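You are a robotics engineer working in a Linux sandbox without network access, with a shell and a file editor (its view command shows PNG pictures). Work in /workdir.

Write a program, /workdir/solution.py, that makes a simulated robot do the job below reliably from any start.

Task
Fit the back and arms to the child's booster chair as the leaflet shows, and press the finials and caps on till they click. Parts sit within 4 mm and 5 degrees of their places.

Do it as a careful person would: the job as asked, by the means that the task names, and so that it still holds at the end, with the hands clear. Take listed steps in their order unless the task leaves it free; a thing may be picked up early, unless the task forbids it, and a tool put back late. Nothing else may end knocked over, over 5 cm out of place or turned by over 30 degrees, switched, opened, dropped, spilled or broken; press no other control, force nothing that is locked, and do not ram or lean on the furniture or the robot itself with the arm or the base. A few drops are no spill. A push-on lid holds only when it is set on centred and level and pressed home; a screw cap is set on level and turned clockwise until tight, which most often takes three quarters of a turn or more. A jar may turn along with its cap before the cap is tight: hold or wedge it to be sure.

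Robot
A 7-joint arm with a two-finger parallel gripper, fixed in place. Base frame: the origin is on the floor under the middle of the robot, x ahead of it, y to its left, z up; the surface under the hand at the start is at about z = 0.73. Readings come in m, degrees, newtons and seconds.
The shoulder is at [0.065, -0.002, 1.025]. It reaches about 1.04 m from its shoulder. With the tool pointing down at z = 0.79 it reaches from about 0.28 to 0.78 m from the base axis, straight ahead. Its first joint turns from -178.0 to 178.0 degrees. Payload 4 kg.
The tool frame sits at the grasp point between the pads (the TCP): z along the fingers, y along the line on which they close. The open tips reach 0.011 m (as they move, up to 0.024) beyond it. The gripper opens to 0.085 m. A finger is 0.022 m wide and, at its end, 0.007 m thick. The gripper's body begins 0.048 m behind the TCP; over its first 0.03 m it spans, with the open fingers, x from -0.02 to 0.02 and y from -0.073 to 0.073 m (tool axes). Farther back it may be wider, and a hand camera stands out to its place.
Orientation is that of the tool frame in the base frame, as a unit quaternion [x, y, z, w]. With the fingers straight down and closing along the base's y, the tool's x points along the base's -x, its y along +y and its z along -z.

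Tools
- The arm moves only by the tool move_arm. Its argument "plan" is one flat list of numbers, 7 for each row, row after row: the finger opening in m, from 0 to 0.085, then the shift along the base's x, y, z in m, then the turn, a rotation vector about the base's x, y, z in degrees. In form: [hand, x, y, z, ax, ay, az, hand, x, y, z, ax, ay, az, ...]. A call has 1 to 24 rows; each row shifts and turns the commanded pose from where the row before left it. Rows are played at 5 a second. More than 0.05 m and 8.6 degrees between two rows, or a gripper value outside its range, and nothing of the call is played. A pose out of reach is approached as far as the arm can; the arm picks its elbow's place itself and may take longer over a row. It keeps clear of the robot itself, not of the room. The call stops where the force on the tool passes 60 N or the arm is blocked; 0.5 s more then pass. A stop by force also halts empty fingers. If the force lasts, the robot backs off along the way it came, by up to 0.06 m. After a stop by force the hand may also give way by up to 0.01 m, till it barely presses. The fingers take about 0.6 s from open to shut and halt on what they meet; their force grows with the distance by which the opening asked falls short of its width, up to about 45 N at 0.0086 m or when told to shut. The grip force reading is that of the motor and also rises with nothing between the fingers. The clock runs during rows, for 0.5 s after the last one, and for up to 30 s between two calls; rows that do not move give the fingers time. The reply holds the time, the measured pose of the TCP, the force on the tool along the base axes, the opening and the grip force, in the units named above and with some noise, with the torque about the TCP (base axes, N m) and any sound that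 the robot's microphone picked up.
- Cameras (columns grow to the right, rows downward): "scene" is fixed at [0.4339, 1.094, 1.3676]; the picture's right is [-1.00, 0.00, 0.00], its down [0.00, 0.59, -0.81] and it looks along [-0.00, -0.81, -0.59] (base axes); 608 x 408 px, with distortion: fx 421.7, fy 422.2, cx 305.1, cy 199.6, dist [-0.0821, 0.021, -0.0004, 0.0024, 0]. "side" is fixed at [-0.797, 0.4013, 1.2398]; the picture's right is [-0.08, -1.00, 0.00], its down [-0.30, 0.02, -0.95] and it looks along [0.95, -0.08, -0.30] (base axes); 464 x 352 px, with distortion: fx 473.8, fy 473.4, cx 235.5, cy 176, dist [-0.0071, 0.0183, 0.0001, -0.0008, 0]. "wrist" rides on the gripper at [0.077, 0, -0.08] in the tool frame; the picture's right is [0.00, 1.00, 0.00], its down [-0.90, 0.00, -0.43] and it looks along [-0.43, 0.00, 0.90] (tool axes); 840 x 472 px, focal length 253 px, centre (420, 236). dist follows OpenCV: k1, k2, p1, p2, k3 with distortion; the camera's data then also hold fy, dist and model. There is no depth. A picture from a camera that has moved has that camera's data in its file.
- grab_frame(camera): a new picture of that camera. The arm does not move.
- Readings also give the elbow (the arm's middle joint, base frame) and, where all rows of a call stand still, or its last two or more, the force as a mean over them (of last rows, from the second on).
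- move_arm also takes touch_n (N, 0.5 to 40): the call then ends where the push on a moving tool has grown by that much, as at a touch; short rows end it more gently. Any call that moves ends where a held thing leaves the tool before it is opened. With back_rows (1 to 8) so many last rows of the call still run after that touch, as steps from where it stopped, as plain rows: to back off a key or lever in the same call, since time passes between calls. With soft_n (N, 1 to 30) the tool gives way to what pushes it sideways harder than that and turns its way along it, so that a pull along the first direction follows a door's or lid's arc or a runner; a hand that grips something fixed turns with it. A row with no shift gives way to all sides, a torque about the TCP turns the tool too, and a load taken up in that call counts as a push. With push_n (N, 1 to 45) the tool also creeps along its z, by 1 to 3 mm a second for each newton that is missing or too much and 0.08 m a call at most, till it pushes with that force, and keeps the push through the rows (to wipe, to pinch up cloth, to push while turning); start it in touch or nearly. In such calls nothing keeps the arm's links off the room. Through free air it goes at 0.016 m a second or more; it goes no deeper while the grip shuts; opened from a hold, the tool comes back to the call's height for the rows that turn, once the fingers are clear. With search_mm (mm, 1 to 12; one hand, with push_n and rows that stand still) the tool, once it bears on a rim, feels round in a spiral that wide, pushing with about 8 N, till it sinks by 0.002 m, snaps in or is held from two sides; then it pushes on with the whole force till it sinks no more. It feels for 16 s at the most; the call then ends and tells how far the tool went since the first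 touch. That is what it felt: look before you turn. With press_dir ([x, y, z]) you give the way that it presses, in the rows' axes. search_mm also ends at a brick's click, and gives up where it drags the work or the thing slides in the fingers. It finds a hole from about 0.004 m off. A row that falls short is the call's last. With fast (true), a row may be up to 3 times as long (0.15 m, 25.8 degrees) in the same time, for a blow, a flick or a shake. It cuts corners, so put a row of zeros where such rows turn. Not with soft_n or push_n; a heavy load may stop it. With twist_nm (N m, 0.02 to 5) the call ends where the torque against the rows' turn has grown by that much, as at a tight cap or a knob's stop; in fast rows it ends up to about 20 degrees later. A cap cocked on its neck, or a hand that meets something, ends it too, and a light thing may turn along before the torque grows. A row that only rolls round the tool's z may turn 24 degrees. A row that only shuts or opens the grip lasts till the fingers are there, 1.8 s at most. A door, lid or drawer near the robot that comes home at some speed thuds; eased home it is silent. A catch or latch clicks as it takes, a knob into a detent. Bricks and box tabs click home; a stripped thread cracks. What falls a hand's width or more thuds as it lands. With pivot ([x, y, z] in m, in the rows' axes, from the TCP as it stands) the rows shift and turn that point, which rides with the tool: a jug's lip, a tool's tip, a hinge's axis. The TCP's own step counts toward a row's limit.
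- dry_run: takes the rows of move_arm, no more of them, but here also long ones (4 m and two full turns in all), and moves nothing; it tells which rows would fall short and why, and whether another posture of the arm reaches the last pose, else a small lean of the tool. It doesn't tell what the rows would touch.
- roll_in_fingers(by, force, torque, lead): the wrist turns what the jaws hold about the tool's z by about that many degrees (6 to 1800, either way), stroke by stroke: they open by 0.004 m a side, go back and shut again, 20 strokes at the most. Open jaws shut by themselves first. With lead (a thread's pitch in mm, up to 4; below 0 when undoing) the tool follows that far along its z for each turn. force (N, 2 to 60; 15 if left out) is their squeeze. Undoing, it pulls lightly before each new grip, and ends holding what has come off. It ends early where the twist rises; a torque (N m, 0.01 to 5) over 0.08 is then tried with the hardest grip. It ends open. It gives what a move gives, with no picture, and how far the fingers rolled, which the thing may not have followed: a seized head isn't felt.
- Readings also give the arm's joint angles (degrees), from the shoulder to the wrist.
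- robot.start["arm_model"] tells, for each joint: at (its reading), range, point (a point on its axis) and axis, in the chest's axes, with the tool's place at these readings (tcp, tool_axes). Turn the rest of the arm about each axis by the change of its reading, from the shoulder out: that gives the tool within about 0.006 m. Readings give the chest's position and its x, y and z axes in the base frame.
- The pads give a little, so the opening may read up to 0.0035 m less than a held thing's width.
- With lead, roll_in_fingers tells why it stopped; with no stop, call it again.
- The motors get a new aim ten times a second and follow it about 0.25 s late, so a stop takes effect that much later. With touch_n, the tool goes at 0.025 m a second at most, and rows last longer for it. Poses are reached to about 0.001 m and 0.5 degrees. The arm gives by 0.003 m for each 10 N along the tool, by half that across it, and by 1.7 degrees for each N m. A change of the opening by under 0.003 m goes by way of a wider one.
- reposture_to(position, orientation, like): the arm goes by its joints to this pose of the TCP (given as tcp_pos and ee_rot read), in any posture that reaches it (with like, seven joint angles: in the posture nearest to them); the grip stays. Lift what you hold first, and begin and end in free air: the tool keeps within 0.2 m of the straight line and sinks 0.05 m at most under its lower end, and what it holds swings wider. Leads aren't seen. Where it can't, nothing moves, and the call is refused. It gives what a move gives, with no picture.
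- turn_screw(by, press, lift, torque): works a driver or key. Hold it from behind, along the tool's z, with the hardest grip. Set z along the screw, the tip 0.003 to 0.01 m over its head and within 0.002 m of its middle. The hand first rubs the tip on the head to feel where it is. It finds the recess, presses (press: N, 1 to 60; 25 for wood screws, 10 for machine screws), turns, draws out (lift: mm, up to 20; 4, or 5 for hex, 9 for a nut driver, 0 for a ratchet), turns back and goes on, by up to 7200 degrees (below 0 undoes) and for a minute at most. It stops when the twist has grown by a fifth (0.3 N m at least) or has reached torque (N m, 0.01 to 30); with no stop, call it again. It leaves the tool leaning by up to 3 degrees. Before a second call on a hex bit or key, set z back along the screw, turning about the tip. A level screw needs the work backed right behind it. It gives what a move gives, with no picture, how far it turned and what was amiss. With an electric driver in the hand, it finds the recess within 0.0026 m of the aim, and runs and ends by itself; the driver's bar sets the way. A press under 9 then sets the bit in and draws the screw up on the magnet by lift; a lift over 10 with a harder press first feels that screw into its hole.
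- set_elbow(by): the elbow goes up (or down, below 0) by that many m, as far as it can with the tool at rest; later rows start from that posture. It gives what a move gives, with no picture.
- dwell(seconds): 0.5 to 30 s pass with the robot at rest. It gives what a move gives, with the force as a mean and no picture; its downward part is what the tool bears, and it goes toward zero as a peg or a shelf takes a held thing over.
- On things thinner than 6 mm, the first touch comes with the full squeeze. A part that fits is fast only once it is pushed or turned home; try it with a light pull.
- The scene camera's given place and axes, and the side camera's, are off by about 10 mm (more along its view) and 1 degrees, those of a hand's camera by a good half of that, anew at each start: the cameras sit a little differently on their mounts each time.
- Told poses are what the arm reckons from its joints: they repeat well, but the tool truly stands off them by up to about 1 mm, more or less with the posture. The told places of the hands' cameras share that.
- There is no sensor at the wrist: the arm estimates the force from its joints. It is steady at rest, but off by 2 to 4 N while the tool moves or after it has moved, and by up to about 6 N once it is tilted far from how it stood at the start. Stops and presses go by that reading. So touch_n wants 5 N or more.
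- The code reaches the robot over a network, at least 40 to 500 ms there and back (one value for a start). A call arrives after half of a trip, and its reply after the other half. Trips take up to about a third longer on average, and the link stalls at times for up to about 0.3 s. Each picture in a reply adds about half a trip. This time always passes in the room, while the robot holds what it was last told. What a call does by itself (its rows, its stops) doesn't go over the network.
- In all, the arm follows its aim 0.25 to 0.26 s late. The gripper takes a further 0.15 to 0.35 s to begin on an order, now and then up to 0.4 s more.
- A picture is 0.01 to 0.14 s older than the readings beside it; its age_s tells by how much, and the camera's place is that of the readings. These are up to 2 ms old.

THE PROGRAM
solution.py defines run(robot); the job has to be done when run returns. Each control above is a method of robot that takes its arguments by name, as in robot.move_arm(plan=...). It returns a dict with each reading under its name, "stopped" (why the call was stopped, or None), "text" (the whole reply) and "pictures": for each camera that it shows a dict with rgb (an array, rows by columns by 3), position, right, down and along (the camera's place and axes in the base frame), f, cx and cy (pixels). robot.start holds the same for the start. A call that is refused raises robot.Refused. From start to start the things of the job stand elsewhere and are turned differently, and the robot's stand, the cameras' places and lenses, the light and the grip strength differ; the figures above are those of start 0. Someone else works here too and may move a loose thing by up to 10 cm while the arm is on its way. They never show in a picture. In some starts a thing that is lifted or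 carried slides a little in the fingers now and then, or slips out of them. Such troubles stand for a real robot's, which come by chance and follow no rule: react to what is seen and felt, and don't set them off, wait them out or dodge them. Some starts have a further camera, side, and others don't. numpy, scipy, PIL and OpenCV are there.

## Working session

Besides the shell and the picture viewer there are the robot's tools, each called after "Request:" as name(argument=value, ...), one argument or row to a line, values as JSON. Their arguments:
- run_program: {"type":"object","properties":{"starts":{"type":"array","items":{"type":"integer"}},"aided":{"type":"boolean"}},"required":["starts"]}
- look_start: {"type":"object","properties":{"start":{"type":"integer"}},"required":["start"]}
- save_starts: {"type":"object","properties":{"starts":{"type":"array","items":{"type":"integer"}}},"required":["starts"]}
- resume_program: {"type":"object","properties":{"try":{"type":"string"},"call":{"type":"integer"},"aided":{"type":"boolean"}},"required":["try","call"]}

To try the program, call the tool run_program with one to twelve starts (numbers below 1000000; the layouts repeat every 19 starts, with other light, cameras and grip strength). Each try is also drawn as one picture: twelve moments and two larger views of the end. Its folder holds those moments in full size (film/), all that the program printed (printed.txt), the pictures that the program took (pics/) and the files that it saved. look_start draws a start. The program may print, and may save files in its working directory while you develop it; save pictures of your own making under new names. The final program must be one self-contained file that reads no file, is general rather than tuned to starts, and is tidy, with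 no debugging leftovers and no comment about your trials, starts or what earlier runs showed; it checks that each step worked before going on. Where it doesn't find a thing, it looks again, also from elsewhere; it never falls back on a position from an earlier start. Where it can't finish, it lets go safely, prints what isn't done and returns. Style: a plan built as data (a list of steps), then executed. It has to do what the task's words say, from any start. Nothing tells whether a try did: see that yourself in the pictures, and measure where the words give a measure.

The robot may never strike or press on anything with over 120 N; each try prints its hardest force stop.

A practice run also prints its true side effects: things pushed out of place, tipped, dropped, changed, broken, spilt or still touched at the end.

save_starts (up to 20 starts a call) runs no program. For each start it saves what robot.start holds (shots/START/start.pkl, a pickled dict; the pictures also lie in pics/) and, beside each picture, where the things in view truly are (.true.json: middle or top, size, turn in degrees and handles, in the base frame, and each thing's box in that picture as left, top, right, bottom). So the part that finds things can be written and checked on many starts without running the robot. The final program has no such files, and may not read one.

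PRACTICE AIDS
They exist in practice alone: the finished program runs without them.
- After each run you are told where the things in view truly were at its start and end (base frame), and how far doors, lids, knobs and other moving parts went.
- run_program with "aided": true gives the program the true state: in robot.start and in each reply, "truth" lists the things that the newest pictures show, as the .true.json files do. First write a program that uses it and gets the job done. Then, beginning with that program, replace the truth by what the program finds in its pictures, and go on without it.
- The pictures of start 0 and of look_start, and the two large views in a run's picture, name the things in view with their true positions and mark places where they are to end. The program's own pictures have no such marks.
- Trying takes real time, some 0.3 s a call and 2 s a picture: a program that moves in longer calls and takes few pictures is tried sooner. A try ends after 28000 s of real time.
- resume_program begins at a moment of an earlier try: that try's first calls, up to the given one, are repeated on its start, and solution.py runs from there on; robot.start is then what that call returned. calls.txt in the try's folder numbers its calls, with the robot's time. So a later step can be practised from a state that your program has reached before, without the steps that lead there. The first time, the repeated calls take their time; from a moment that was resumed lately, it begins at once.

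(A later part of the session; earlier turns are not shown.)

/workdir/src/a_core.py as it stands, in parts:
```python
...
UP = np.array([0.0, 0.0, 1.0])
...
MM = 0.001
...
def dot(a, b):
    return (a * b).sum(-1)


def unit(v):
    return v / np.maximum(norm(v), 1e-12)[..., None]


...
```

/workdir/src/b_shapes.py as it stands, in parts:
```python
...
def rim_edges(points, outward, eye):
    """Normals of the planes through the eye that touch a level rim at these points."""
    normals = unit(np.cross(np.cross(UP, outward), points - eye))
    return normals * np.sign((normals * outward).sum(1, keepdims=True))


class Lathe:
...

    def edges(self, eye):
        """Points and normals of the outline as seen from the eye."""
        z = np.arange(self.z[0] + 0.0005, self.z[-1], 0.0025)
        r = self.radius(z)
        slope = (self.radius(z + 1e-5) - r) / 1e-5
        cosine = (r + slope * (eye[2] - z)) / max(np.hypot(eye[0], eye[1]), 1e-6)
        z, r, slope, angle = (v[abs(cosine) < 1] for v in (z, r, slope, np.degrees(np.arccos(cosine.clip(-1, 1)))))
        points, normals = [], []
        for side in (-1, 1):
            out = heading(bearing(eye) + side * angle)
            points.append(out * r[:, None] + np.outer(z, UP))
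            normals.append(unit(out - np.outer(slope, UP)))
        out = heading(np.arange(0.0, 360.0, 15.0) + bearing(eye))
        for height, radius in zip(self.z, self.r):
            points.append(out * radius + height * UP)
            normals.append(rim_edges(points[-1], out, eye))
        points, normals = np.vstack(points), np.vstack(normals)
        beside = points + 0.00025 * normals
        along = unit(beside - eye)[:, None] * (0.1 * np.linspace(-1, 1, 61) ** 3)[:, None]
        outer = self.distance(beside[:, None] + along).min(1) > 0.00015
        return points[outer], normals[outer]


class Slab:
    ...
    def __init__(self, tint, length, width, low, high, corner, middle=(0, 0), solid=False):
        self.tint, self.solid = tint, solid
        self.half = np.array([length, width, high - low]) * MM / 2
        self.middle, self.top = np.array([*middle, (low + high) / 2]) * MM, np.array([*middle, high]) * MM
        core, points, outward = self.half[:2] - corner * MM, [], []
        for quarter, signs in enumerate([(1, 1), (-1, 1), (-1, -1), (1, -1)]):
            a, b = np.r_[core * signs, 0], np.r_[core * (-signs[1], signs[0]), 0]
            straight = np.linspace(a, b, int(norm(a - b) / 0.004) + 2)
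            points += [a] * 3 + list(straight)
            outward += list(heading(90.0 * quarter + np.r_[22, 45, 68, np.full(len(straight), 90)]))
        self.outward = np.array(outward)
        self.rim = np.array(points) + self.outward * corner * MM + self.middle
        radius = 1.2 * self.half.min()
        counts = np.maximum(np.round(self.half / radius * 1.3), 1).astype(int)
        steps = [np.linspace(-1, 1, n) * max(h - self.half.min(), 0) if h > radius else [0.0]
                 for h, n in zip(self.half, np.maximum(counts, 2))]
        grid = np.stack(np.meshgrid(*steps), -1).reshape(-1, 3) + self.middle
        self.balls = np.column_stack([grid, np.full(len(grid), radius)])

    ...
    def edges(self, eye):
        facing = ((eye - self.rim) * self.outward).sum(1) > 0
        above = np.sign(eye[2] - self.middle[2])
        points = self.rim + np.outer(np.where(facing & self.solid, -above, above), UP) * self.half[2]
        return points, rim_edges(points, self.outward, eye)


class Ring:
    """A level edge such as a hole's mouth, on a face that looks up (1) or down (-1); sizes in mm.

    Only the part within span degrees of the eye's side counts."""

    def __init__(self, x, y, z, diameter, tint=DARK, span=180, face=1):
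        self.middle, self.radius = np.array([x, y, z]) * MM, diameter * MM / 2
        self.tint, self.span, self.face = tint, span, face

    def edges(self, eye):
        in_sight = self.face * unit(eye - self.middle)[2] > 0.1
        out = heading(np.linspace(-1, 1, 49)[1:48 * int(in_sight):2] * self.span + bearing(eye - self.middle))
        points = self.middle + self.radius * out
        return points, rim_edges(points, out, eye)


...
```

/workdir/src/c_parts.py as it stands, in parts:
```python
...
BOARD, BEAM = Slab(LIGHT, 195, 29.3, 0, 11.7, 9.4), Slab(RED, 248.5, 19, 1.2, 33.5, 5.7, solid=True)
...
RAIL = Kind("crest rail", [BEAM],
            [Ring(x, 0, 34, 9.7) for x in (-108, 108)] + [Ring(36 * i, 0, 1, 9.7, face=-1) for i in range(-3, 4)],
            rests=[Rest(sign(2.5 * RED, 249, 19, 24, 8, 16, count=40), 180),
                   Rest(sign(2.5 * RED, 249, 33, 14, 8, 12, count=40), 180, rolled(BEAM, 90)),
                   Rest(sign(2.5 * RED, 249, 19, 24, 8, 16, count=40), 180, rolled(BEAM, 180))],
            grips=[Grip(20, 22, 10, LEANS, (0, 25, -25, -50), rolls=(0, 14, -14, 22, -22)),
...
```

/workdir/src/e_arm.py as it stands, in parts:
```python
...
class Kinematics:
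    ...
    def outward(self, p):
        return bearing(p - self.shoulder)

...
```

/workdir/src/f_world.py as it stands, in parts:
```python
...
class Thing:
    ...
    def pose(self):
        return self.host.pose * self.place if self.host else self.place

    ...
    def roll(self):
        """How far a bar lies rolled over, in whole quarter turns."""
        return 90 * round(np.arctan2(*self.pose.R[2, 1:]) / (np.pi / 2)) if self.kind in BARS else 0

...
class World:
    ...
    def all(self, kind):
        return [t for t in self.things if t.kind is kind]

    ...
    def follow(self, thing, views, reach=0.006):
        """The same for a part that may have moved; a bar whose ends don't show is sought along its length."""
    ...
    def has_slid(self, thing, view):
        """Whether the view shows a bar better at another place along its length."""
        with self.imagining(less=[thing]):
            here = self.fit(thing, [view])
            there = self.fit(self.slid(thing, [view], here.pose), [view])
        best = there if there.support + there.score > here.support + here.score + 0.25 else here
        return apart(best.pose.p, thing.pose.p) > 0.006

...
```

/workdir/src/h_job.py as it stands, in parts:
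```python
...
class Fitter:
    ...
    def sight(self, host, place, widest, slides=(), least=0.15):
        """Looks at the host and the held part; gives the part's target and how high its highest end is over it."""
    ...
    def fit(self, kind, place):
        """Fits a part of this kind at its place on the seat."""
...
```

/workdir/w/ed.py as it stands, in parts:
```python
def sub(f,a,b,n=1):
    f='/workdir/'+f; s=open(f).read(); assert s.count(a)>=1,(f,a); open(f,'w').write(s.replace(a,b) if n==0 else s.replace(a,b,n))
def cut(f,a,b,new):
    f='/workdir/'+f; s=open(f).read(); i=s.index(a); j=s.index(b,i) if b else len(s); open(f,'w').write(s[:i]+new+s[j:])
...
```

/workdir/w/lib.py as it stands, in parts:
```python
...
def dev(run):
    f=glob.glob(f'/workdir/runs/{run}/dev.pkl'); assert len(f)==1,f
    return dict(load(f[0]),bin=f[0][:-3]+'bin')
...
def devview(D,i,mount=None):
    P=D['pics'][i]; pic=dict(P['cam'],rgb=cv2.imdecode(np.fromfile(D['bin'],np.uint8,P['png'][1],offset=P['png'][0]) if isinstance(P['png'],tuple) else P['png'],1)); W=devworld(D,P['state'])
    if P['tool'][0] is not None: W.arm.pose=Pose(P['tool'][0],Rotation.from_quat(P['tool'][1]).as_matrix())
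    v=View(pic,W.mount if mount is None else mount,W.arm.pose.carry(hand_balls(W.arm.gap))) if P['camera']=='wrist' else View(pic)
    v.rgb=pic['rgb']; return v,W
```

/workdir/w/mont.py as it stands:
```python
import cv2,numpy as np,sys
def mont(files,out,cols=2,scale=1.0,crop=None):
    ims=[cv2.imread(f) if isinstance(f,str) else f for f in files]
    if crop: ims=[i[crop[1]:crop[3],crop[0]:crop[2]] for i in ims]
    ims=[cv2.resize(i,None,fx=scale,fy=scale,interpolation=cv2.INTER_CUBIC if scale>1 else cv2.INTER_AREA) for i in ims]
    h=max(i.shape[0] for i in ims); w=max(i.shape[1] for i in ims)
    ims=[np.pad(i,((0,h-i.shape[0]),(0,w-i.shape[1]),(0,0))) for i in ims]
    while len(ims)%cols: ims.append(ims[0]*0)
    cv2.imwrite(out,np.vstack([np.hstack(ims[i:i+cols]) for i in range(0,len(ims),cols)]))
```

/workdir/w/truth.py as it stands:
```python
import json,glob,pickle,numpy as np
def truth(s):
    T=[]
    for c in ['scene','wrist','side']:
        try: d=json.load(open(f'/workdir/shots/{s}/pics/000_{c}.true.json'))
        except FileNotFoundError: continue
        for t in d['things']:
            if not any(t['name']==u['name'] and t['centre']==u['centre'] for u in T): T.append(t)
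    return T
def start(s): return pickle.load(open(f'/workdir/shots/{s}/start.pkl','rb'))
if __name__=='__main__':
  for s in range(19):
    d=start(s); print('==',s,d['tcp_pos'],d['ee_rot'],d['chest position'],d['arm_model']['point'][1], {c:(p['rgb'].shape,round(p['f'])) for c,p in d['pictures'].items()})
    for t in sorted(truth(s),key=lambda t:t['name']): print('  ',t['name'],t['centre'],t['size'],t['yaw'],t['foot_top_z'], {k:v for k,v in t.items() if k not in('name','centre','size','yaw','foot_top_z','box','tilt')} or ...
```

```bash
cd /workdir; sed -n 291,545p src/h_job.py; cat w/lib.py w/exp_tip.py w/tail.py
```

```text
        length = self.planner.too_far()
        return length > 0 and self.shift(lambda: self.planner.drawing(self.world.seat, length + 0.015))

    def draw_seat_near(self):
        for _ in range(4):
            if not self.draw_seat():
                return

    def lay_out(self):
        """Moves the parts that the hand could not get at once the chair has grown beside them."""
        world, seat = self.world, self.world.seat
        for _ in range(10):
            for thing in [t for t in world.spare() if t.host is None]:
                first = [kind for kind, _ in CHAIR].index(thing.kind)
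                ghosts = [Thing(kind, seat.pose * place) for kind, place in CHAIR[:first + thing.kind.round + 1]
                          if kind is not thing.kind]
                with world.imagining(ghosts, [t for t in world.spare() if t.kind in [kind for kind, _ in CHAIR[:first]]]):
                    handy = any(costs.min() < 9 for _, costs, *_ in self.planner.picks(thing, rough=True))
                if not handy and (self.rearrange(thing, seat.pose * CHAIR[first][1], ghosts) or self.free(thing)):
                    break
            else:
                return

    # ---- fitting

    def tool_for(self, pose):
        """The tool pose that brings the held part to this pose; a round one keeps its spin and a slight lean."""
        held = self.held
        now = self.arm.aim * held.place
        if held.kind.round:
            foot = held.kind.solids[0].z[0] * UP
            R = now.R if now.lean < 1.5 else turn_onto(now.R[:, 2], pose.R[:, 2]) @ now.R
            pose = Pose(pose(foot) - R @ foot, R)
        return pose * held.place.inverse()

    def check_held(self, view, floor, widest, slides):
        """Puts right how the part sits in the fingers: it may have swung by up to widest, or slid down as in slides."""
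        held, kind, tool = self.held, self.held.kind, self.arm.pose
        play = PEG_PLAY if kind in PEGS else KNOB_PLAY if kind in KNOBS else BAR_PLAY
        pads, hiders, swung = tool * Pose(PADS), self.world.hiders(held), turn_between(self.hold.R, held.place.R)[1]
        shade = 1.0 if kind in PEGS else 0.5

        def rated(slide, swing):
            guess = (tool * self.hold.turned(turn([0, swung + swing, 0]), PADS)).raised(-slide)
            doubt = np.maximum(play, [0, 0, 0.0025, 0, 0, 0]) if slide else play
            fit = Fit(kind.in_hand, guess, [view], doubt, 0.003, hiders, floor, frame=pads, shade=shade)
            unlikely = 7 if slide else 3 + abs(swing) / 5 if swing else 0
            return (fit.support - 0.35) * fit.count - unlikely, fit, slide

        swings = [side * swing for swing in SWINGS for side in (1, -1) if swing <= widest and kind not in KNOBS]
        guesses = [rated(slide, 0) for slide in (0, *slides)] + [rated(0, swing) for swing in swings]
        _, fit, slide = max(guesses, key=lambda guess: guess[0])
        if fit.support > 0.25:
            held.put(fit.pose, self.arm)
            self.hold = held.place if slide else self.hold
        if kind in PEGS and held.pose.p[2] > floor + 0.02:
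            foot = Fit(Outline(Foot(kind.solids[0])), held.pose, [view], FOOT_PLAY, 0.004, hiders, frame=pads)
            held.put(foot.pose, self.arm)
        return fit

    def note_slide(self, length):
        self.held.put(self.held.pose.raised(-length), self.arm)
        self.hold, self.width = self.held.place, self.arm.gap

    def sight(self, host, place, widest, slides=(), least=0.15):
        """Looks at the host and the held part; gives the part's target and how high its highest end is over it."""
        if off_walls(self.kin.walls, np.array(self.arm.reply["elbow"])) < 0.14:
            self.arm.raise_elbow()
        view, held = self.look(at_held=True), self.held
        target = self.check(host, view, least) * place
        self.check_held(view, target.p[2] + 0.002, widest, slides)
        points = held.kind.balls[:, :3]
        return target, (held.pose(points) - target(points))[:, 2].max()

    def lower(self, host, place):
        """Brings the held part down into its place on the host, lining it up stage by stage."""
        arm, held, peg = self.arm, self.held, self.held.kind in PEGS
        stages, stage, lowest, pecks = [*held.kind.stages, -0.006, -0.02], 0, len(held.kind.stages) - 1, list(PECKS)
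        if held.kind is SPINDLE and not arm.held_by.rough:
            self.note_slide((self.width - arm.gap) / SPINDLE_TAPER)
        clicks, tilt, may_droop = arm.clicks, arm.aim.R[2, 2], self.origin.target.lean > 45
        target, lift = self.sight(host, place, 60 if may_droop else 8, held.kind.slides, 0.3)
        while pecks:
            aside = turn([0, 0, bearing(arm.aim.R[:, 1]) + 90]) @ [*pecks[0], 0]
            over, under = (self.tool_for(target.shifted(aside).raised(height)) for height in stages[stage:stage + 2])
            if over.R[2, 2] > tilt + 0.25 or self.kin.joints(over)[5] < 8:
                break
            touched = arm.feel(over, over, under, newtons=9.0, step=0.003) or arm.pose.p[2] > under.p[2] + 0.003
            if arm.clicks > clicks and held.kind in KNOBS:
                return
            slid = held.pose.p[2] - target.p[2] - ON_RIM
            if touched and peg and slid > 0.004:
                self.note_slide(slid)
                stage = lowest
            target, lift = self.sight(host, place, 8 if peg and (touched or stage < lowest) else 30)
            if touched and lift < (0.012 if peg or held.kind is ARMREST else 0.005):
                return
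            if not touched and stage <= lowest and lift < stages[stage + 1] + 0.005:
                stage += 1
                continue
            stage, pecks = min(stage, lowest), pecks[1:]
            lifted = [held.pose.raised(0.003)] if peg else []
            lifted += [target.raised(lift + 0.003), target.raised(max(stages[stage], lift + 0.003))]
            arm.feel(*map(self.tool_for, lifted), newtons=15.0)
            target, lift = self.sight(host, place, 8)
        arm.feel(self.tool_for(target.raised(stages[0])), newtons=15.0)
        raise Trouble(f"the {held.kind.name} does not go into its place")

    def press(self, host, place, clicks):
        """Presses the held part home and lets go; a knob that has not clicked by then is pressed with the shut fingers."""
        arm, thing = self.arm, self.held
        for newtons in (10.0, 18.0):
            arm.feel(arm.aim.raised(-0.006), newtons=newtons, step=0.002)
            if thing.kind not in KNOBS or arm.clicks > clicks:
                return self.let_go(host.pose * place, host)
        self.let_go(host.pose * place, host)
        self.push_home(thing)

    def push_home(self, thing):
        """Presses a part that sits at its place with the shut fingers."""
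        arm, tool, clicks = self.arm, self.planner.pressing(thing), self.arm.clicks
        thing.unsure = True
        self.travel(tool.raised(0.025), 0.0)
        arm.feel(tool.raised(-0.025), newtons=35.0 if thing.kind in KNOBS else 12.0)
        arm.rise(tool.p[2] + 0.03 - arm.aim.p[2])
        clicked_before = clicks > sum(t.fitted for t in self.world.things if t.kind in KNOBS)
        if thing.kind in KNOBS and arm.clicks == clicks and not clicked_before:
            raise Trouble(f"the {thing.kind.name} did not click")

    def sits(self, thing, views, least):
        """Whether the views show the part within the allowed bounds of its place on the seat."""
        seat = self.world.fit_host(self.world.seat, views, SETTLED, ignoring=[thing]).pose
        fit, target = self.world.fit(thing, views, SEATED if len(views) == 1 else FALLEN, 0.004, 0.5), seat * thing.place
        off = norm(fit.pose(thing.kind.middle) - target(thing.kind.middle))
        return fit.score > least and off < 0.004 and fit.pose.lean < (4 if thing.kind.round else 7)

    def verify(self, thing):
        """Checks that the part sits in its place, from more sides if one look leaves that open."""
        views, thing.unsure = [self.look()], True
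        self.check(self.world.seat, views[0], ignoring=[thing])
        if not self.sits(thing, views, 0.6):
            views += self.views_from(self.planner.viewpoints(thing.middle)[:4])
            if not self.sits(thing, views, 0.42):
                raise Trouble(f"the {thing.kind.name} does not sit in its place")
        thing.fitted, thing.unsure = True, False

    def fetch(self, kind, place):
        """Takes a part of this kind so that it can be brought to its place; one that is out of the rack goes first."""
        world, planner = self.world, self.planner
        for limit in range(20, 80, 10):
            target = world.seat.pose * place
            spare = sorted(world.spare(kind), key=lambda t: apart(t.middle, self.kin.shoulder))
            for things in [[self.held]] if self.held else [[t for t in spare if t.host is not world.rack], spare]:
                choice = cheapest(planner.direct(thing, target) for thing in things)
                if choice.cost < limit:
                    self.take(choice)
                    return choice._replace(host=world.seat)
                if things and not self.held and self.draw_seat():
                    break
                if any(self.tip(t) or self.rearrange(t, target) for t in things):
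                    break
                if any(self.unblock(t) or self.free(t) for t in things):
                    break
            else:
                break
        raise Trouble(f"there is no way to bring the {kind.name} to its place" if spare else f"no {kind.name} was found")

    def fit(self, kind, place):
        """Fits a part of this kind at its place on the seat."""
        seat = self.world.seat
        thing = self.world.standing_at(seat.pose * place)
        if thing and thing.kind is kind and thing.host is seat:
            thing.put(seat.pose * place, seat)
            self.push_home(thing)
        else:
            choice = self.fetch(kind, place)
            thing = choice.thing
            self.set_down(choice)
        self.verify(thing)

    def finish(self):
        """Lifts the hand clear and checks all parts once more."""
        world = self.world
        views = self.views_from(self.kin.pose(np.add(OVERVIEW[::-1], [self.kin.outward(world.seat.pose.p), 0, 0, 0, 0, 0])))
        if not views:
            raise Trouble("there is no way to a place to look from")
        for thing in world.guests(world.seat):
            fit = world.fit(thing, views, SEATED, 0.004, 0.5)
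            if fit.score < 0.35 and fit.count > 150:
                raise Trouble(f"the {thing.kind.name} at {thing.place.p[0] / MM:.0f} mm is not seen in its place")

    # ---- after trouble

    def back_off(self):
        """Lifts the hand out of the work; unless it still holds a part, it opens first."""
        arm, held = self.arm, self.held
        if not arm.held_by:
            arm.grip(arm.opening or min(arm.gap + 0.018, 0.085))
        if held and not arm.held_by:
            self.world.lost_at, held.unsure = held.middle, True
            held.put(self.origin.target, self.origin.host)
        rises = [rise for rise in (0.0, 0.03, 0.06, 0.09) if not rise or self.kin.slack(arm.aim.raised(rise)) > 0]
        arm.rise(rises[-1])

    def recover(self):
        """Takes stock anew; a bar is put back first, as the camera can't always tell where the fingers hold it."""
        self.back_off()
        if self.held and not self.held.kind.round:
            with suppress(NoWay):
                self.set_down(self.origin)
        if not self.world.tidy:
            self.search()

    def give_up(self):
        """Puts a held part back and lifts the hand."""
        with suppress(Trouble, ValueError, self.robot.Refused):
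            self.back_off()
            if self.held:
                self.set_down(self.origin._replace(host=None))


Step = namedtuple("Step", "words action arguments", defaults=[()])
PLAN = [Step("find the parts", Fitter.survey),
        Step("draw the seat within reach", Fitter.draw_seat_near),
        Step("lay the parts out within reach", Fitter.lay_out),
        *[Step(f"fit the {kind.name} at {place.p[0] / MM:.0f} mm", Fitter.fit, (kind, place)) for kind, place in CHAIR],
        Step("look the chair over", Fitter.finish)]
TRIES = 8


def attempt(fitter, step):
    """Carries out a step, taking stock anew after each failure; False if it can't be done."""
    for count in range(TRIES):
        try:
            fitter.planner.unrest = 2.0 * count
            if count:
                fitter.recover()
            step.action(fitter, *step.arguments)
            return True
        except (Trouble, ValueError, fitter.robot.Refused) as trouble:
            print(f"Trying to {step.words}: {trouble}.")
    return False


def run(robot):
    fitter = Fitter(robot)
    for done, step in enumerate(PLAN):
        if not attempt(fitter, step):
            fitter.give_up()
            print("Not done:", "; ".join(left.words for left in PLAN[done:]))
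            return
    print("The chair is put together.")
import sys,glob,pickle,json,os,time
sys.path.insert(0,'/workdir/w')
from mont import mont
from truth import truth,start
SRC=sorted(glob.glob(os.environ.get('SRC','/workdir/src')+'/*.py'))
import numpy as np; np.set_printoptions(suppress=True,linewidth=170)
for _f in SRC: exec(compile(open(_f).read(),_f,'exec'))
def mkview(l,mount=np.zeros(6)):
    v=View(l['pic'],mount,Pose(l['p'],l['R']).carry(hand_balls(l['gap']))); v.rgb=l['pic']['rgb']; v.name=l['name']; v.gap=l['gap']; return v
def load(f): return pickle.load(open(f,'rb'))
def survey(s,mount=np.zeros(6)):
    D=load(sorted(glob.glob(f'/workdir/runs/0[01][08]_start{s}/log.pkl'))[-1])
    return {l['name']:mkview(l,mount) for l in D['log']},D['start']
SV=[12,13,7,8,9,11,14,15,16,2,5,17]
def tr(s,n): return [t for t in truth(s%19) if n in t['name']]
def draw(view,items,k=3,pad=20,box=None,size=None,mask=True):
    """items: (kind,pose)"""
    E=[]
    for kind,pose in items:
        P,n,t=kind.edges(pose.local(view.pose.p)); E.append(view.pixels(pose(P)))
    E=np.vstack(E); H,W=view.rgb.shape[:2]
    if box is None:
        I=E[(E[:,0]>0)&(E[:,0]<W)&(E[:,1]>0)&(E[:,1]<H)]
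        if not len(I): I=np.array([[0,0],[W,H]])
        box=(max(int(I[:,0].min()-pad),0),max(int(I[:,1].min()-pad),0),min(int(I[:,0].max()+pad),W),min(int(I[:,1].max()+pad),H))
    if size: k=min(size[0]/(box[2]-box[0]),size[1]/(box[3]-box[1]))
    im=view.rgb[box[1]:box[3],box[0]:box[2],::-1].copy()
    if mask: im[view.free[box[1]:box[3],box[0]:box[2]]<0.5,0]|=64
    im=cv2.resize(im,None,fx=k,fy=k,interpolation=cv2.INTER_CUBIC)
    for p in (E-box[:2]+0.5)*k-0.5:
        if abs(p).max()<1e4: cv2.circle(im,(int(p[0]*16),int(p[1]*16)),14,(0,255,0),-1,cv2.LINE_AA,4)
    return im
def planes(w, c):
    if w.shape[1] == 3: return w
    if w.min() > 0.99: return np.zeros((0, 3))
    y, x = np.nonzero(abs(w) < 0.1); k = np.linalg.lstsq(np.column_stack([-(x * 0.004 + c[0]), -(y * 0.004 + c[1]), np.ones(len(x))]), w[y, x], rcond=None)[0]
    return k[None]
def world_of(s):
    d=load('/workdir/w/worlds.pkl')[s]; K=Kinematics.__new__(Kinematics); K.__dict__.update(d['K']); W=World(); kinds={k.name:k for k in globals().values() if isinstance(k,Kind)}
    for n,p,R,h in d['things']:
        t=Thing(kinds[n],Pose(p,R),W.rack if h else None); W.things.append(t)
        if n=='seat': W.seat=t
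        if n=='rack': W.rack=t
    G=W.ground=Ground.__new__(Ground); G.walls,G.edge,G.clutter,c,G.beyond=d['ground']; G.walls=K.walls=planes(G.walls,c); G.shoulder=K.shoulder; G.chart=Chart([],c+0.7,0.7,0.004)
    return W,K
KINDS={k.name:k for k in list(globals().values()) if isinstance(k,Kind)}
class FakeArm(Arm):
    pose=gap=None
    def __init__(s): pass
def dev(run):
    f=glob.glob(f'/workdir/runs/{run}/dev.pkl'); assert len(f)==1,f
    return dict(load(f[0]),bin=f[0][:-3]+'bin')
def devworld(D,d):
    W=World(); W.mount=d['mount']; A=FakeArm(); A.pose=Pose(*d['tool']); A.gap=d['gap']; W.arm=A
    W.things=[Thing(KINDS[n],Pose(p,R)) for n,p,R,h,x in d['things']]
    for t,(n,p,R,h,x) in zip(W.things,d['things']): t.host=None if h is None else A if h=='arm' else W.things[h]; t.__dict__.update(x)
    W.seat=next(iter(W.all(SEAT)),None); W.rack=next(iter(W.all(RACK)),None); W.held=next(iter(W.guests(A)),None)
    if D['ground']:
        G=W.ground=Ground.__new__(Ground); G.walls,G.edge,G.clutter,c=D['ground'][:4]; G.shoulder=d['kin']['shoulder']; G.beyond=D['ground'][4] if len(D['ground'])>4 else G.walls; G.walls=planes(G.walls,c); G.chart=Chart([],c+0.7,0.7,0.004)
    W.tidy=False; A.held_by=W.held and W.held.kind.grips[d.get('grip') or 0]
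    W.kin=Kinematics.__new__(Kinematics); W.kin.__dict__.update(d['kin']); W.kin.walls=W.ground.walls if W.ground else np.zeros((0,3))
    return W
def devview(D,i,mount=None):
    P=D['pics'][i]; pic=dict(P['cam'],rgb=cv2.imdecode(np.fromfile(D['bin'],np.uint8,P['png'][1],offset=P['png'][0]) if isinstance(P['png'],tuple) else P['png'],1)); W=devworld(D,P['state'])
    if P['tool'][0] is not None: W.arm.pose=Pose(P['tool'][0],Rotation.from_quat(P['tool'][1]).as_matrix())
    v=View(pic,W.mount if mount is None else mount,W.arm.pose.carry(hand_balls(W.arm.gap))) if P['camera']=='wrist' else View(pic)
    v.rgb=pic['rgb']; return v,W
def run(robot):
    job = begin(robot, RESUME); w = job.world; arm = job.arm
    try:
        job.recover() if RESUME else job.survey()
        for i in range(8):
            t = w.all(RAIL)[0]
            if t.roll == 0:
                f = Thing.roll; Thing.roll = property(lambda s: -360 if s is t else 0); G = RAIL.grips; RAIL.grips = [fallen_grip(BEAM, 0, 12)]
                c = job.planner.tipping(t); Thing.roll = f
                tipping = job.planner.tipping; job.planner.tipping = lambda th: c; RAIL.grips = G + RAIL.grips
                ok = job.tip(t); job.planner.tipping = tipping; RAIL.grips = G
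            else:
                ok = job.tip(t) or job.rearrange(t, w.seat.pose * first_place(RAIL))
            if not w.all(RAIL): job.search()
            u = [u for p in Dev.pics[-4:] for u in p['truth'] or [] if 'rail' in u['name']][-1]
            print(i, ok, 'roll', w.all(RAIL)[0].roll, 'true', u['tilt'], np.round(u['centre'], 3), describe(w.all(RAIL)[0], 1), Dev.t)
            if not ok: break
    except Exception as e:
        dlog(traceback.format_exc()); print('CRASH', repr(e))
    finally: dump()


# ======================= DEV TAIL (not part of the final program) =======================
import pickle, time as _time, traceback, os
np.set_printoptions(suppress=True, linewidth=200)
KINDS = {k.name: k for k in list(globals().values()) if isinstance(k, Kind)}
class Dev:
    calls = 0; pics = []; states = []; f = None; job = None; t = 0.0
def dlog(*a):
    print(f"[{Dev.calls:3d} {Dev.t:5.1f}]", *a, file=Dev.f, flush=True)
def mm(v): return np.round(np.asarray(v) * 1000, 1)
def dpose(a, b):
    """b relative to a, in a's axes: mm and degrees"""
    return np.r_[mm(a.local(b.p)), np.round(turn_between(a.R, b.R) @ a.R, 1)]
def gindex(kind, g): return next((i for i, o in enumerate(kind.grips) if o.grasps is getattr(g, "grasps", None)), None)
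def snapshot(job):
    w = job.world; T = w.things
    host = lambda t: None if t.host is None else 'arm' if t.host is job.arm else T.index(t.host)
    d = dict(kin=job.kin.__dict__, mount=w.mount, aim=(job.arm.aim.p, job.arm.aim.R), opening=job.arm.opening, call=Dev.calls,
             tool=(job.arm.pose.p, job.arm.pose.R), gap=job.arm.gap, grip=job.arm.held_by and gindex(job.held.kind, job.arm.held_by), clicks=job.arm.clicks,
             origin=job.origin and (job.origin.target.p, job.origin.target.R, job.origin.host and T.index(job.origin.host)), hold=job.hold and (job.hold.p, job.hold.R),
             things=[(t.kind.name, t.place.p, t.place.R, host(t), {k: v for k, v in t.__dict__.items() if isinstance(v, (bool, int, float, str))}) for t in T])
    return d
def planes(w, c):
    if w.shape[1] == 3: return w
    if w.min() > 0.99: return np.zeros((0, 3))
    y, x = np.nonzero(abs(w) < 0.1); k = np.linalg.lstsq(np.column_stack([-(x * 0.004 + c[0]), -(y * 0.004 + c[1]), np.ones(len(x))]), w[y, x], rcond=None)[0]
    return k[None]
def restore(job, d, ground):
    w = job.world; w.mount = d['mount']; w.things[:] = [Thing(KINDS[n], Pose(p, R)) for n, p, R, h, x in d['things']]
    for t, (n, p, R, h, x) in zip(w.things, d['things']):
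        t.host = None if h is None else job.arm if h == 'arm' else w.things[h]; t.__dict__.update(x)
    w.seat = next(iter(w.all(SEAT)), None); w.rack = next(iter(w.all(RACK)), None)
    job.arm.held_by = job.held.kind.grips[d["grip"]] if job.held and d.get("grip") is not None else None; job.hold = Pose(*d['hold']) if d.get('hold') else job.held and job.held.place
    job.width = d['gap']; w.tidy = False; job.arm.clicks = d.get('clicks', 0)
    if d.get('origin'): p, R, h = d['origin']; job.origin = Choice(0, job.held, Pose(p, R), host=None if h is None else w.things[h])
    if ground:
        G = w.ground = Ground.__new__(Ground); G.walls, G.edge, G.clutter, c, G.beyond = ground; G.walls = job.kin.walls = planes(G.walls, c); G.shoulder = job.kin.shoulder; G.chart = Chart([], c + 0.7, 0.7, 0.004)
    job.arm.aim = Pose(*d['aim']); job.arm.opening = d['opening']
def stash(b):
    with open('dev.bin', 'ab') as f: at = f.tell(); f.write(b.tobytes())
    return at, len(b)
def dump():
    G = Dev.job.world.ground
    pickle.dump(dict(pics=Dev.pics, states=Dev.states, ground=G and (G.walls, G.edge, G.clutter, G.chart.corner, G.beyond)), open('dev.pkl', 'wb'))
class Spy:
    def __init__(s, robot): s.r = robot; s.start = robot.start; s.Refused = robot.Refused
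    def __getattr__(s, name):
        def call(**k):
            Dev.calls += 1
            r = getattr(s.r, name)(**k); Dev.t = r.get('time', Dev.t)
            if name == 'grab_frame':
                Dev.pics.append(dict(cam={a: b for a, b in r['pictures'][k['camera']].items() if a != 'rgb'}, camera=k['camera'], state=snapshot(Dev.job),
                                     png=stash(cv2.imencode('.png', np.asarray(r['pictures'][k['camera']]['rgb']))[1]), truth=r.get('truth'),
                                     tool=(r.get('tcp_pos'), r.get('ee_rot'), r.get('finger_gap'))))
                dlog('PIC', len(Dev.pics) - 1, k['camera'])
            else:
                ex = [l.replace('the force on the tool changed by as much as was asked', 'TOUCH')[:140] for l in r['text'].splitlines() if not l.startswith(('time', 'tcp', 'ee_', 'force', 'wrist_t', 'finger', 'joint', 'elbow', 'chest', 'mean'))]
                o = {a: b for a, b in k.items() if a not in ('plan', 'position', 'orientation', 'like')}
                P = Pose(r['tcp_pos'], Rotation.from_quat(r['ee_rot']).as_matrix())
                dlog(' ', name[:4], len(k.get('plan', [])) // 7, o or '', np.round(Dev.job.kin.polar(P), 4)[1:3], np.round(Dev.job.kin.polar(P)[[0, 3, 4, 5]]).astype(int), 'F', r['force'], 'T', r['wrist_torque'], 'gap', mm(r['finger_gap']), 'elb', int(1000 * (np.array(r['elbow']) - Dev.job.kin.shoulder) @ heading(bearing(Dev.job.kin.wrist(P)) + 90)), *ex)
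            return r
        return call
_Fit = Fit.__init__
def _fit(self, kind, guess, views, *a, **k):
    _Fit(self, kind, guess, views, *a, **k)
    if Dev.f and (len(views) == 1 or Dev.states[-1]['name'] == 'verify') and Dev.job.world.ground and not Dev.quiet and not (k.get('frame') and Dev.job.held):
        dlog('    fit', getattr(kind, 'name', 'chair'), len(views), f"sup {self.support:.2f} ends {self.ends:.2f} n {self.count}", dpose(guess, self.pose), f"lean {self.pose.lean:.1f}")
Fit.__init__ = _fit; Dev.quiet = False
NAMES = {'back post': 'back post', 'arm post': 'arm post', 'spindle': 'spindle', 'armrest': 'chair armrest', 'crest rail': 'rail', 'finial': 'finial', 'cap': 'cap'}
def describe(t, short=0):
    c = t.pose((t.kind.balls[:, :3].min(0) + t.kind.balls[:, :3].max(0)) / 2); T = [u for p in Dev.pics[-1:] for u in p['truth'] or [] if NAMES[t.kind.name] in u['name']]
    u = min(T, key=lambda u: norm(u['centre'] - c), default=None); true = f"e{norm(u['centre'] - c) * 1000:.0f} t{u['tilt']}" if u else ''
    return true if short else f"{t.kind.name} {np.round(c, 3)} lean {t.pose.lean:.0f} {t.host and t.host.kind.name} TRUE {true}"
def _hush(cls, name):
    f = getattr(cls, name)
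    def g(*a, **k):
        was, Dev.quiet = Dev.quiet, True
        try: r = f(*a, **k)
        finally: Dev.quiet = was
        if not was: dlog('   ', name, r if not isinstance(r, Thing) else describe(r))
        if name == 'find_fallen' and 0: dlog('       ', a[1].name, *[f"{f.support:.2f}/{f.count} l{f.pose.lean:.0f} {describe(Thing(t.kind, f.pose, t.host), 1)} |" for t, f in sorted(a[0].debug, key=lambda x: -(x[1].support - 0.55) * x[1].count)[:4]])
        return r
    setattr(cls, name, g)
for _n in ('find_loose', 'find_rack', 'find_seat', 'find_fallen'): _hush(World, _n)
_ch = Fitter.check_held
def _check_held(self, *a, **k):
    t = self.held; before = t.pose; fit = _ch(self, *a, **k); pads = self.arm.pose.nudged([0, 0, 0.014, 0, 0, 0]); g = before.local(pads.p)
    dlog('    held', t.kind.name, f"sup {fit.support:.2f} ends {fit.ends:.2f} n {fit.count} pads", mm((t.pose(g) - pads.p) @ pads.R), 'origin', mm((t.pose.p - before.p) @ pads.R), np.round(turn_between(before.R, t.pose.R) @ pads.R, 1), f"lean {t.pose.lean:.1f} z {t.pose.p[2]:.4f}")
    T = Dev.pics[-1]['truth']
    if T and (S := [u for u in T if 'seat' in u['name']]):
        c = t.pose((t.kind.balls[:, :3].min(0) + t.kind.balls[:, :3].max(0)) / 2); off = self.world.seat.pose.p - 0.017 * UP - S[0]['centre']
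        u = min(T, key=lambda u: norm(u['centre'] + off - c)); dlog('       true-held', mm((u['centre'] + off - c) @ pads.R), 'tilt', u['tilt'])
    return fit
Fitter.check_held = _check_held
def _trace(name):
    f = getattr(Fitter, name)
    def g(self, *a, **k):
        show = lambda x: x.name if isinstance(x, Kind) else x.kind.name if isinstance(x, Thing) else f"cost {x.cost:.1f} {x.thing.kind.name} {x.grip and gindex(x.thing.kind, x.grip)} {x.host and x.host.kind.name}" if isinstance(x, Choice) else '' if isinstance(x, (Pose, View, list)) else x
        Dev.states.append(dict(name=name, step=Dev.step, **snapshot(self)))
        dlog('==', name, f"(state {len(Dev.states) - 1})", *map(show, a))
        try: return f(self, *a, **k)
        except Trouble as e: dlog('!! ', name, e); raise
    setattr(Fitter, name, g)
for _n in ('tip', 'survey', 'fit', 'take', 'lower', 'press', 'let_go', 'verify', 'shove', 'rearrange', 'search', 'recover', 'finish', 'look_closely', 'push_home', 'give_up', 'draw_seat_near', 'lay_out', 'set_down'):
    if hasattr(Fitter, _n): _trace(_n)
_play = Arm.play
def _play_dropping(self, rows, **o):
    if Dev.drop is None or not self.held_by: return _play(self, rows, **o)
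    if Dev.drop == 99:
        if len(rows) < 5 or o: return _play(self, rows, **o)
        Dev.drop = len(rows) - int(Dev.rng.integers(1, 4))
    if Dev.drop >= len(rows):
        Dev.drop -= len(rows); return _play(self, rows, **o)
    k, Dev.drop = Dev.drop, None; rows = list(rows[:k + 3])
    if len(rows) > 24: _play(self, rows[:10], **o); rows, k = rows[10:], k - 10
    dlog('   FORCED DROP')
    self.reply = self.robot.move_arm(plan=[float(v) for i, r in enumerate(rows) for v in (self.opening if i < k else self.gap + 0.008, *r)] + [self.gap + 0.008] + [0.0] * 6)
    self.aim = self.pose; self.held_by = None
    raise Slipped('forced drop')
Arm.play = _play_dropping; Dev.drop = None
def begin(robot, resume=None):
    Dev.f = open('dev.txt', 'w'); Dev.step = 0
    if resume:
        D = pickle.load(open(f'/workdir/runs/{resume[0]}/dev.pkl', 'rb')); d = D['states'][resume[1]]
        Kinematics.__init__ = lambda s, st: s.__dict__.update(d['kin']); Dev.calls = d['call']; Dev.step = d['step']
    Dev.job = job = Fitter(Spy(robot))
    if resume: restore(job, d, D['ground'])
    return job
def dev_run(robot, resume=None, last=99, drops=0.0, kinds=None):
    job = begin(robot, resume); rng = np.random.default_rng(int(next(iter(robot.start['pictures'].values()))['rgb'].sum()) % 100000 if robot.start.get('pictures') else 0)
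    global TRIES; TRIES = 4
    try:
        if resume and len(resume) > 2: job.recover()
        for Dev.step in range(Dev.step, min(len(PLAN), last + 1)):
            step = PLAN[Dev.step]; Dev.drop = None
            if step.arguments and rng.random() < drops and (kinds is None or step.arguments[0] in kinds): Dev.rng = rng; Dev.drop = 99 if rng.random() < 0.6 else int(rng.integers(1, 14))
            if not attempt(job, step._replace(action=getattr(Fitter, step.action.__name__))):
                job.give_up(); print('GAVE UP at step', Dev.step, Dev.t); break
        else: print('finished', Dev.t)
    except Exception as e:
        dlog(traceback.format_exc()); print('CRASH at step', Dev.step, Dev.t, repr(e))
    finally: dump()
```

```bash
cd /workdir; sed -n 134,200p src/f_world.py; cat w/ed.py w/pv.py; ls runs/061_start264 runs/061_start263; grep -n "PIC\|==\|fit crest\|!!" runs/061_start264/dev.txt | sed -n 1,90p | cut -c1-170
```

```text
    def distance(self, points):
        """How far these places are from all that; what stands beyond the work, as the leaflet does, leans back."""
        wall, clutter = off_walls(self.walls, points), self.chart.read(self.clutter, points)
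        height, outward = points[..., 2] - TABLE, unit(points[..., :2] - self.shoulder[:2])
        beyond = self.chart.read(self.beyond, points[..., :2] - 0.45 * (height[..., None] - 0.02) * outward)
        return np.min([wall, beyond, height, np.hypot(np.maximum(clutter, 0), np.maximum(height - 0.02, 0))], axis=0)

    def inland(self, points):
        """How far these places are from the table's edge and from clutter."""
        return np.minimum(self.chart.read(self.edge, points), self.chart.read(self.clutter, points))


class World:
    """What is known of the table and the things on it; while it is tidy, all parts lie as they were laid out."""

    def __init__(self):
        self.forget()

    def forget(self):
        self.things, self.mirages, self.mount, self.tidy = [], [], np.zeros(6), True
        self.seat = self.rack = self.ground = self.lost_at = None

    def all(self, kind):
        return [t for t in self.things if t.kind is kind]

    def guests(self, host):
        return [t for t in self.things if t.host is host]

    def spare(self, kind=None):
        """The parts that are still to be fitted."""
        return [t for t in self.things if t.kind.grips and not t.fitted and kind in (None, t.kind)]

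    def standing_at(self, pose):
        return next((t for t in self.things if t.kind.grips and norm(t.pose.p - pose.p) < 0.008), None)

    @contextmanager
    def imagining(self, more=(), less=()):
        real = self.things
        self.things = [t for t in (*real, *more) if t not in less]
        try:
            yield
        finally:
            self.things = real

    def gaps(self, balls, gaps, ignoring):
        points = balls[..., :3]
        for thing in self.things:
            if thing not in ignoring:
                low, high = thing.bounds(0.09)
                near = ((points > low) & (points < high)).all(-1)
                gaps[near] = np.minimum(gaps[near], thing.distance(points[near]))
        return np.minimum((gaps - balls[..., 3]).min(-1), 0.04)

    def clearance(self, balls, ignoring=()):
        """The least gap between the balls (last axis but one) and anything else."""
        return self.gaps(balls, self.ground.distance(balls[..., :3]), ignoring)

    def room(self, balls, ignoring=()):
        """The same for balls that lie on the table, with its edge counted in."""
        return self.gaps(balls, self.ground.inland(balls[..., :3]), ignoring)

    def floor(self, points):
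        """The height of the table, the rack or the seat under these places."""
        heights = np.full(points.shape[:-1], TABLE)
        for thing, slab in ((self.rack, RACK.solids[0]), (self.seat, PLANK), (self.seat, CUSHION)):
            over = (abs(thing.pose.local(points) - slab.middle)[..., :2] < slab.half[:2] + 0.002).all(-1)
def sub(f,a,b,n=1):
    f='/workdir/'+f; s=open(f).read(); assert s.count(a)>=1,(f,a); open(f,'w').write(s.replace(a,b) if n==0 else s.replace(a,b,n))
def cut(f,a,b,new):
    f='/workdir/'+f; s=open(f).read(); i=s.index(a); j=s.index(b,i) if b else len(s); open(f,'w').write(s[:i]+new+s[j:])
A,B,C,D,E,F,G,H=['src/'+n+'.py' for n in 'a_core b_shapes c_parts d_view e_arm f_world g_plan h_job'.split()]
from lib import *
run,i=sys.argv[1],[int(a) for a in sys.argv[2].split(',')]
D=dev(run); ims=[]
for j in i:
    v,W=devview(D,j)
    names=sys.argv[3].split(',') if len(sys.argv)>3 else None
    items=[(t.kind,t.pose) for t in W.things if names is None or t.kind.name in names]
    ims.append(draw(v,items,size=(1200,700) if len(i)==1 else (700,450),box=None if names else (0,0,840,472)))
H=max(m.shape[0] for m in ims); Wd=max(m.shape[1] for m in ims)
ims=[cv2.copyMakeBorder(m,0,H-m.shape[0],0,Wd-m.shape[1],0) for m in ims]
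if len(ims)>1:
    if len(ims)%2: ims.append(0*ims[0])
    im=np.vstack([np.hstack(ims[k:k+2]) for k in range(0,len(ims),2)])
else: im=ims[0]
cv2.imwrite('a.png',im)
runs/061_start263:
calls.txt
dev.bin
dev.pkl
dev.txt
film
film.png
pics
printed.txt
solution.py

runs/061_start264:
calls.txt
dev.bin
dev.pkl
dev.txt
film
film.png
pics
printed.txt
solution.py
1:[  0   0.0] == survey (state 0)
2:[  1   0.0] PIC 0 scene
3:[  2   0.0] PIC 1 wrist
4:[  3   0.0] PIC 2 side
9:[  8  13.5] PIC 3 wrist
11:[ 10  15.4] PIC 4 wrist
13:[ 12  19.3] PIC 5 wrist
15:[ 14  22.0] PIC 6 wrist
17:[ 16  25.6] PIC 7 wrist
21:[ 18  32.5] PIC 8 wrist
30:[ 18  32.5] == tip (state 1) crest rail
31:[ 18  32.5] == take (state 2) cost 13.6 crest rail 5 None
33:[ 20  49.3] PIC 9 wrist
34:[ 20  49.3]     fit crest rail 1 sup 0.86 ends 0.75 n 175 [ 0.1 -0.1  0.   0.   0.   0.1] lean 0.0
37:[ 23  53.6] PIC 10 wrist
38:[ 23  53.6]     fit crest rail 1 sup 0.91 ends 0.82 n 137 [ 0. -0.  0.  0.  0. -0.] lean 0.0
39:[ 23  53.6]     fit crest rail 1 sup 0.91 ends 0.82 n 137 [ 0. -0.  0.  0.  0. -0.] lean 0.0
47:[ 30  70.8] == look_closely (state 3) crest rail
49:[ 32  77.2] PIC 11 wrist
53:[ 36  87.5] PIC 12 wrist
55:[ 38  90.6] PIC 13 wrist
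57:[ 40  93.8] PIC 14 wrist
59:[ 42  96.9] PIC 15 wrist
61:[ 44  99.9] PIC 16 wrist
63:[ 44  99.9] == tip (state 4) crest rail
64:[ 44  99.9] == take (state 5) cost 10.5 crest rail 2 None
67:[ 47 127.6] PIC 17 wrist
68:[ 47 127.6]     fit crest rail 1 sup 0.44 ends 0.18 n 138 [ 0.9  0.   0.2 -0.   0.  -0. ] lean 92.0
69:[ 47 127.6]     fit crest rail 1 sup 0.44 ends 0.18 n 138 [ 0.1  0.  -0.  -0.   0.  -0. ] lean 92.0
72:[ 50 132.4] PIC 18 wrist
73:[ 50 132.4]     fit crest rail 1 sup 0.40 ends 0.00 n 124 [ 0.  -0.  -0.1  0.  -0.   0. ] lean 92.0
74:[ 50 132.4]     fit crest rail 1 sup 0.39 ends 0.02 n 113 [ 2.  0.  0. -0.  0. -0.] lean 92.0
77:[ 52 136.6] !!  tip there is no clear way
```

```bash
cd /workdir/w; python pv.py 061_start264 14,16,17,18 "crest rail"
```

```text
(no output)
```

View /workdir/w/a.png

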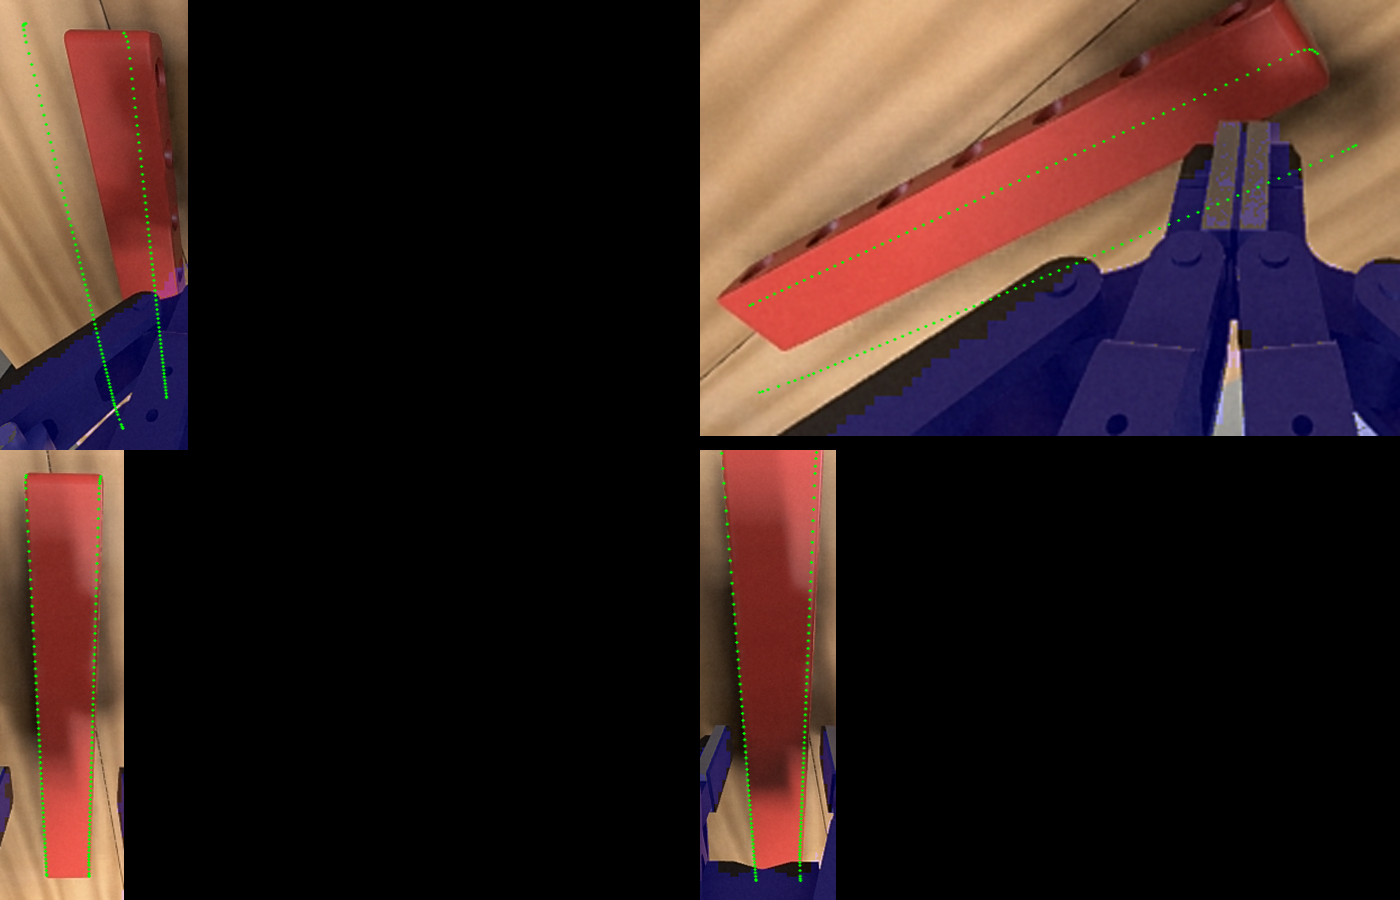

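```bash
cd /workdir/w; cp -r ../src src_old14; python - <<'E'
from ed import *
cut(B,"    def edges(self, eye):\n        facing = ((eye - self.rim)","\n\nclass Ring:",'''    def edges(self, eye):
        """Its silhouette if it is solid or a bar seen edge on, else the rim of the face that is in sight."""
        (_, aside, over), facing = eye - self.middle, dot(eye - self.rim, self.outward) > 0
        whole = self.solid or (self.half[1] < 0.02 and abs(over) < 0.35 * abs(aside))
        points, normals = [], []
        for level in (1, -1):
            keep = (facing & whole) != (level * over > self.half[2])
            points.append(self.rim[keep] + level * self.half[2] * UP)
            normals.append(rim_edges(points[-1], self.outward[keep] + whole * level * UP, eye))
        heights = np.outer(np.arange(0.002 - self.half[2], self.half[2], 0.003), UP)
        for at in np.nonzero((facing != np.roll(facing, 1)) & whole & (abs(aside) > abs(over)))[0]:
            out = unit(np.cross(UP, self.rim[at] - eye)) * (1 if facing[at] else -1)
            points.append(self.rim[at] + self.corner * (out - self.outward[at]) + heights)
            normals.append(out + 0 * heights)
        return np.vstack(points), np.vstack(normals)
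''')
sub(B,"        self.tint, self.solid = tint, solid\n","        self.tint, self.solid, self.corner = tint, solid, corner * MM\n")
sub(B,"core, points, outward = self.half[:2] - corner * MM, [], []","core, points, outward = self.half[:2] - self.corner, [], []")
sub(B,"self.outward * corner * MM + self.middle","self.outward * self.corner + self.middle")
E
cat > t1.py <<'E'
from lib import *
p,n=BEAM.edges(np.array([0.03,0.2,0.02]))
print(len(p)); print(np.round(np.c_[p*1000,n][[0,30,70,100,-13,-1]],2))
D=dev('061_start264')
for j in (17,18):
    v,W=devview(D,j); t=W.all(RAIL)[0]
    f=W.fit(t,[v]); print(j,round(f.support,2),round(f.ends,2),f.count, np.round(f.pose(RAIL.middle),3),[ (u['centre'],u['tilt']) for u in D['pics'][j]['truth'] if 'rail' in u['name']])
    f=W.follow(t,[v]); print('  follow',round(f.support,2),round(f.ends,2),f.count, np.round(f.pose(RAIL.middle),3), W.has_slid(t,v))
E
python t1.py; python pv.py 061_start264 14,16,17,18 "crest rail"
```

```text
152
[[ 122.58    7.83   33.5     0.13    0.13    0.98]
 [   7.9     9.5    33.5     0.      0.07    1.  ]
 [ 106.7     9.5     1.2     0.      0.1    -1.  ]
 [ -11.86    9.5     1.2     0.      0.1    -1.  ]
 [ 123.69    6.27   30.2     0.9     0.43    0.  ]
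 [-123.02    7.34   33.2    -0.78    0.62    0.  ]]
17 0.75 0.64 151 [0.489 0.485 0.74 ] [([0.488, 0.483, 0.74], 90)]
  follow 0.75 0.64 151 [0.489 0.485 0.74 ] False
18 0.8 0.0 113 [0.489 0.483 0.74 ] [([0.488, 0.483, 0.74], 90)]
  follow 0.8 0.0 113 [0.489 0.483 0.74 ] False
```

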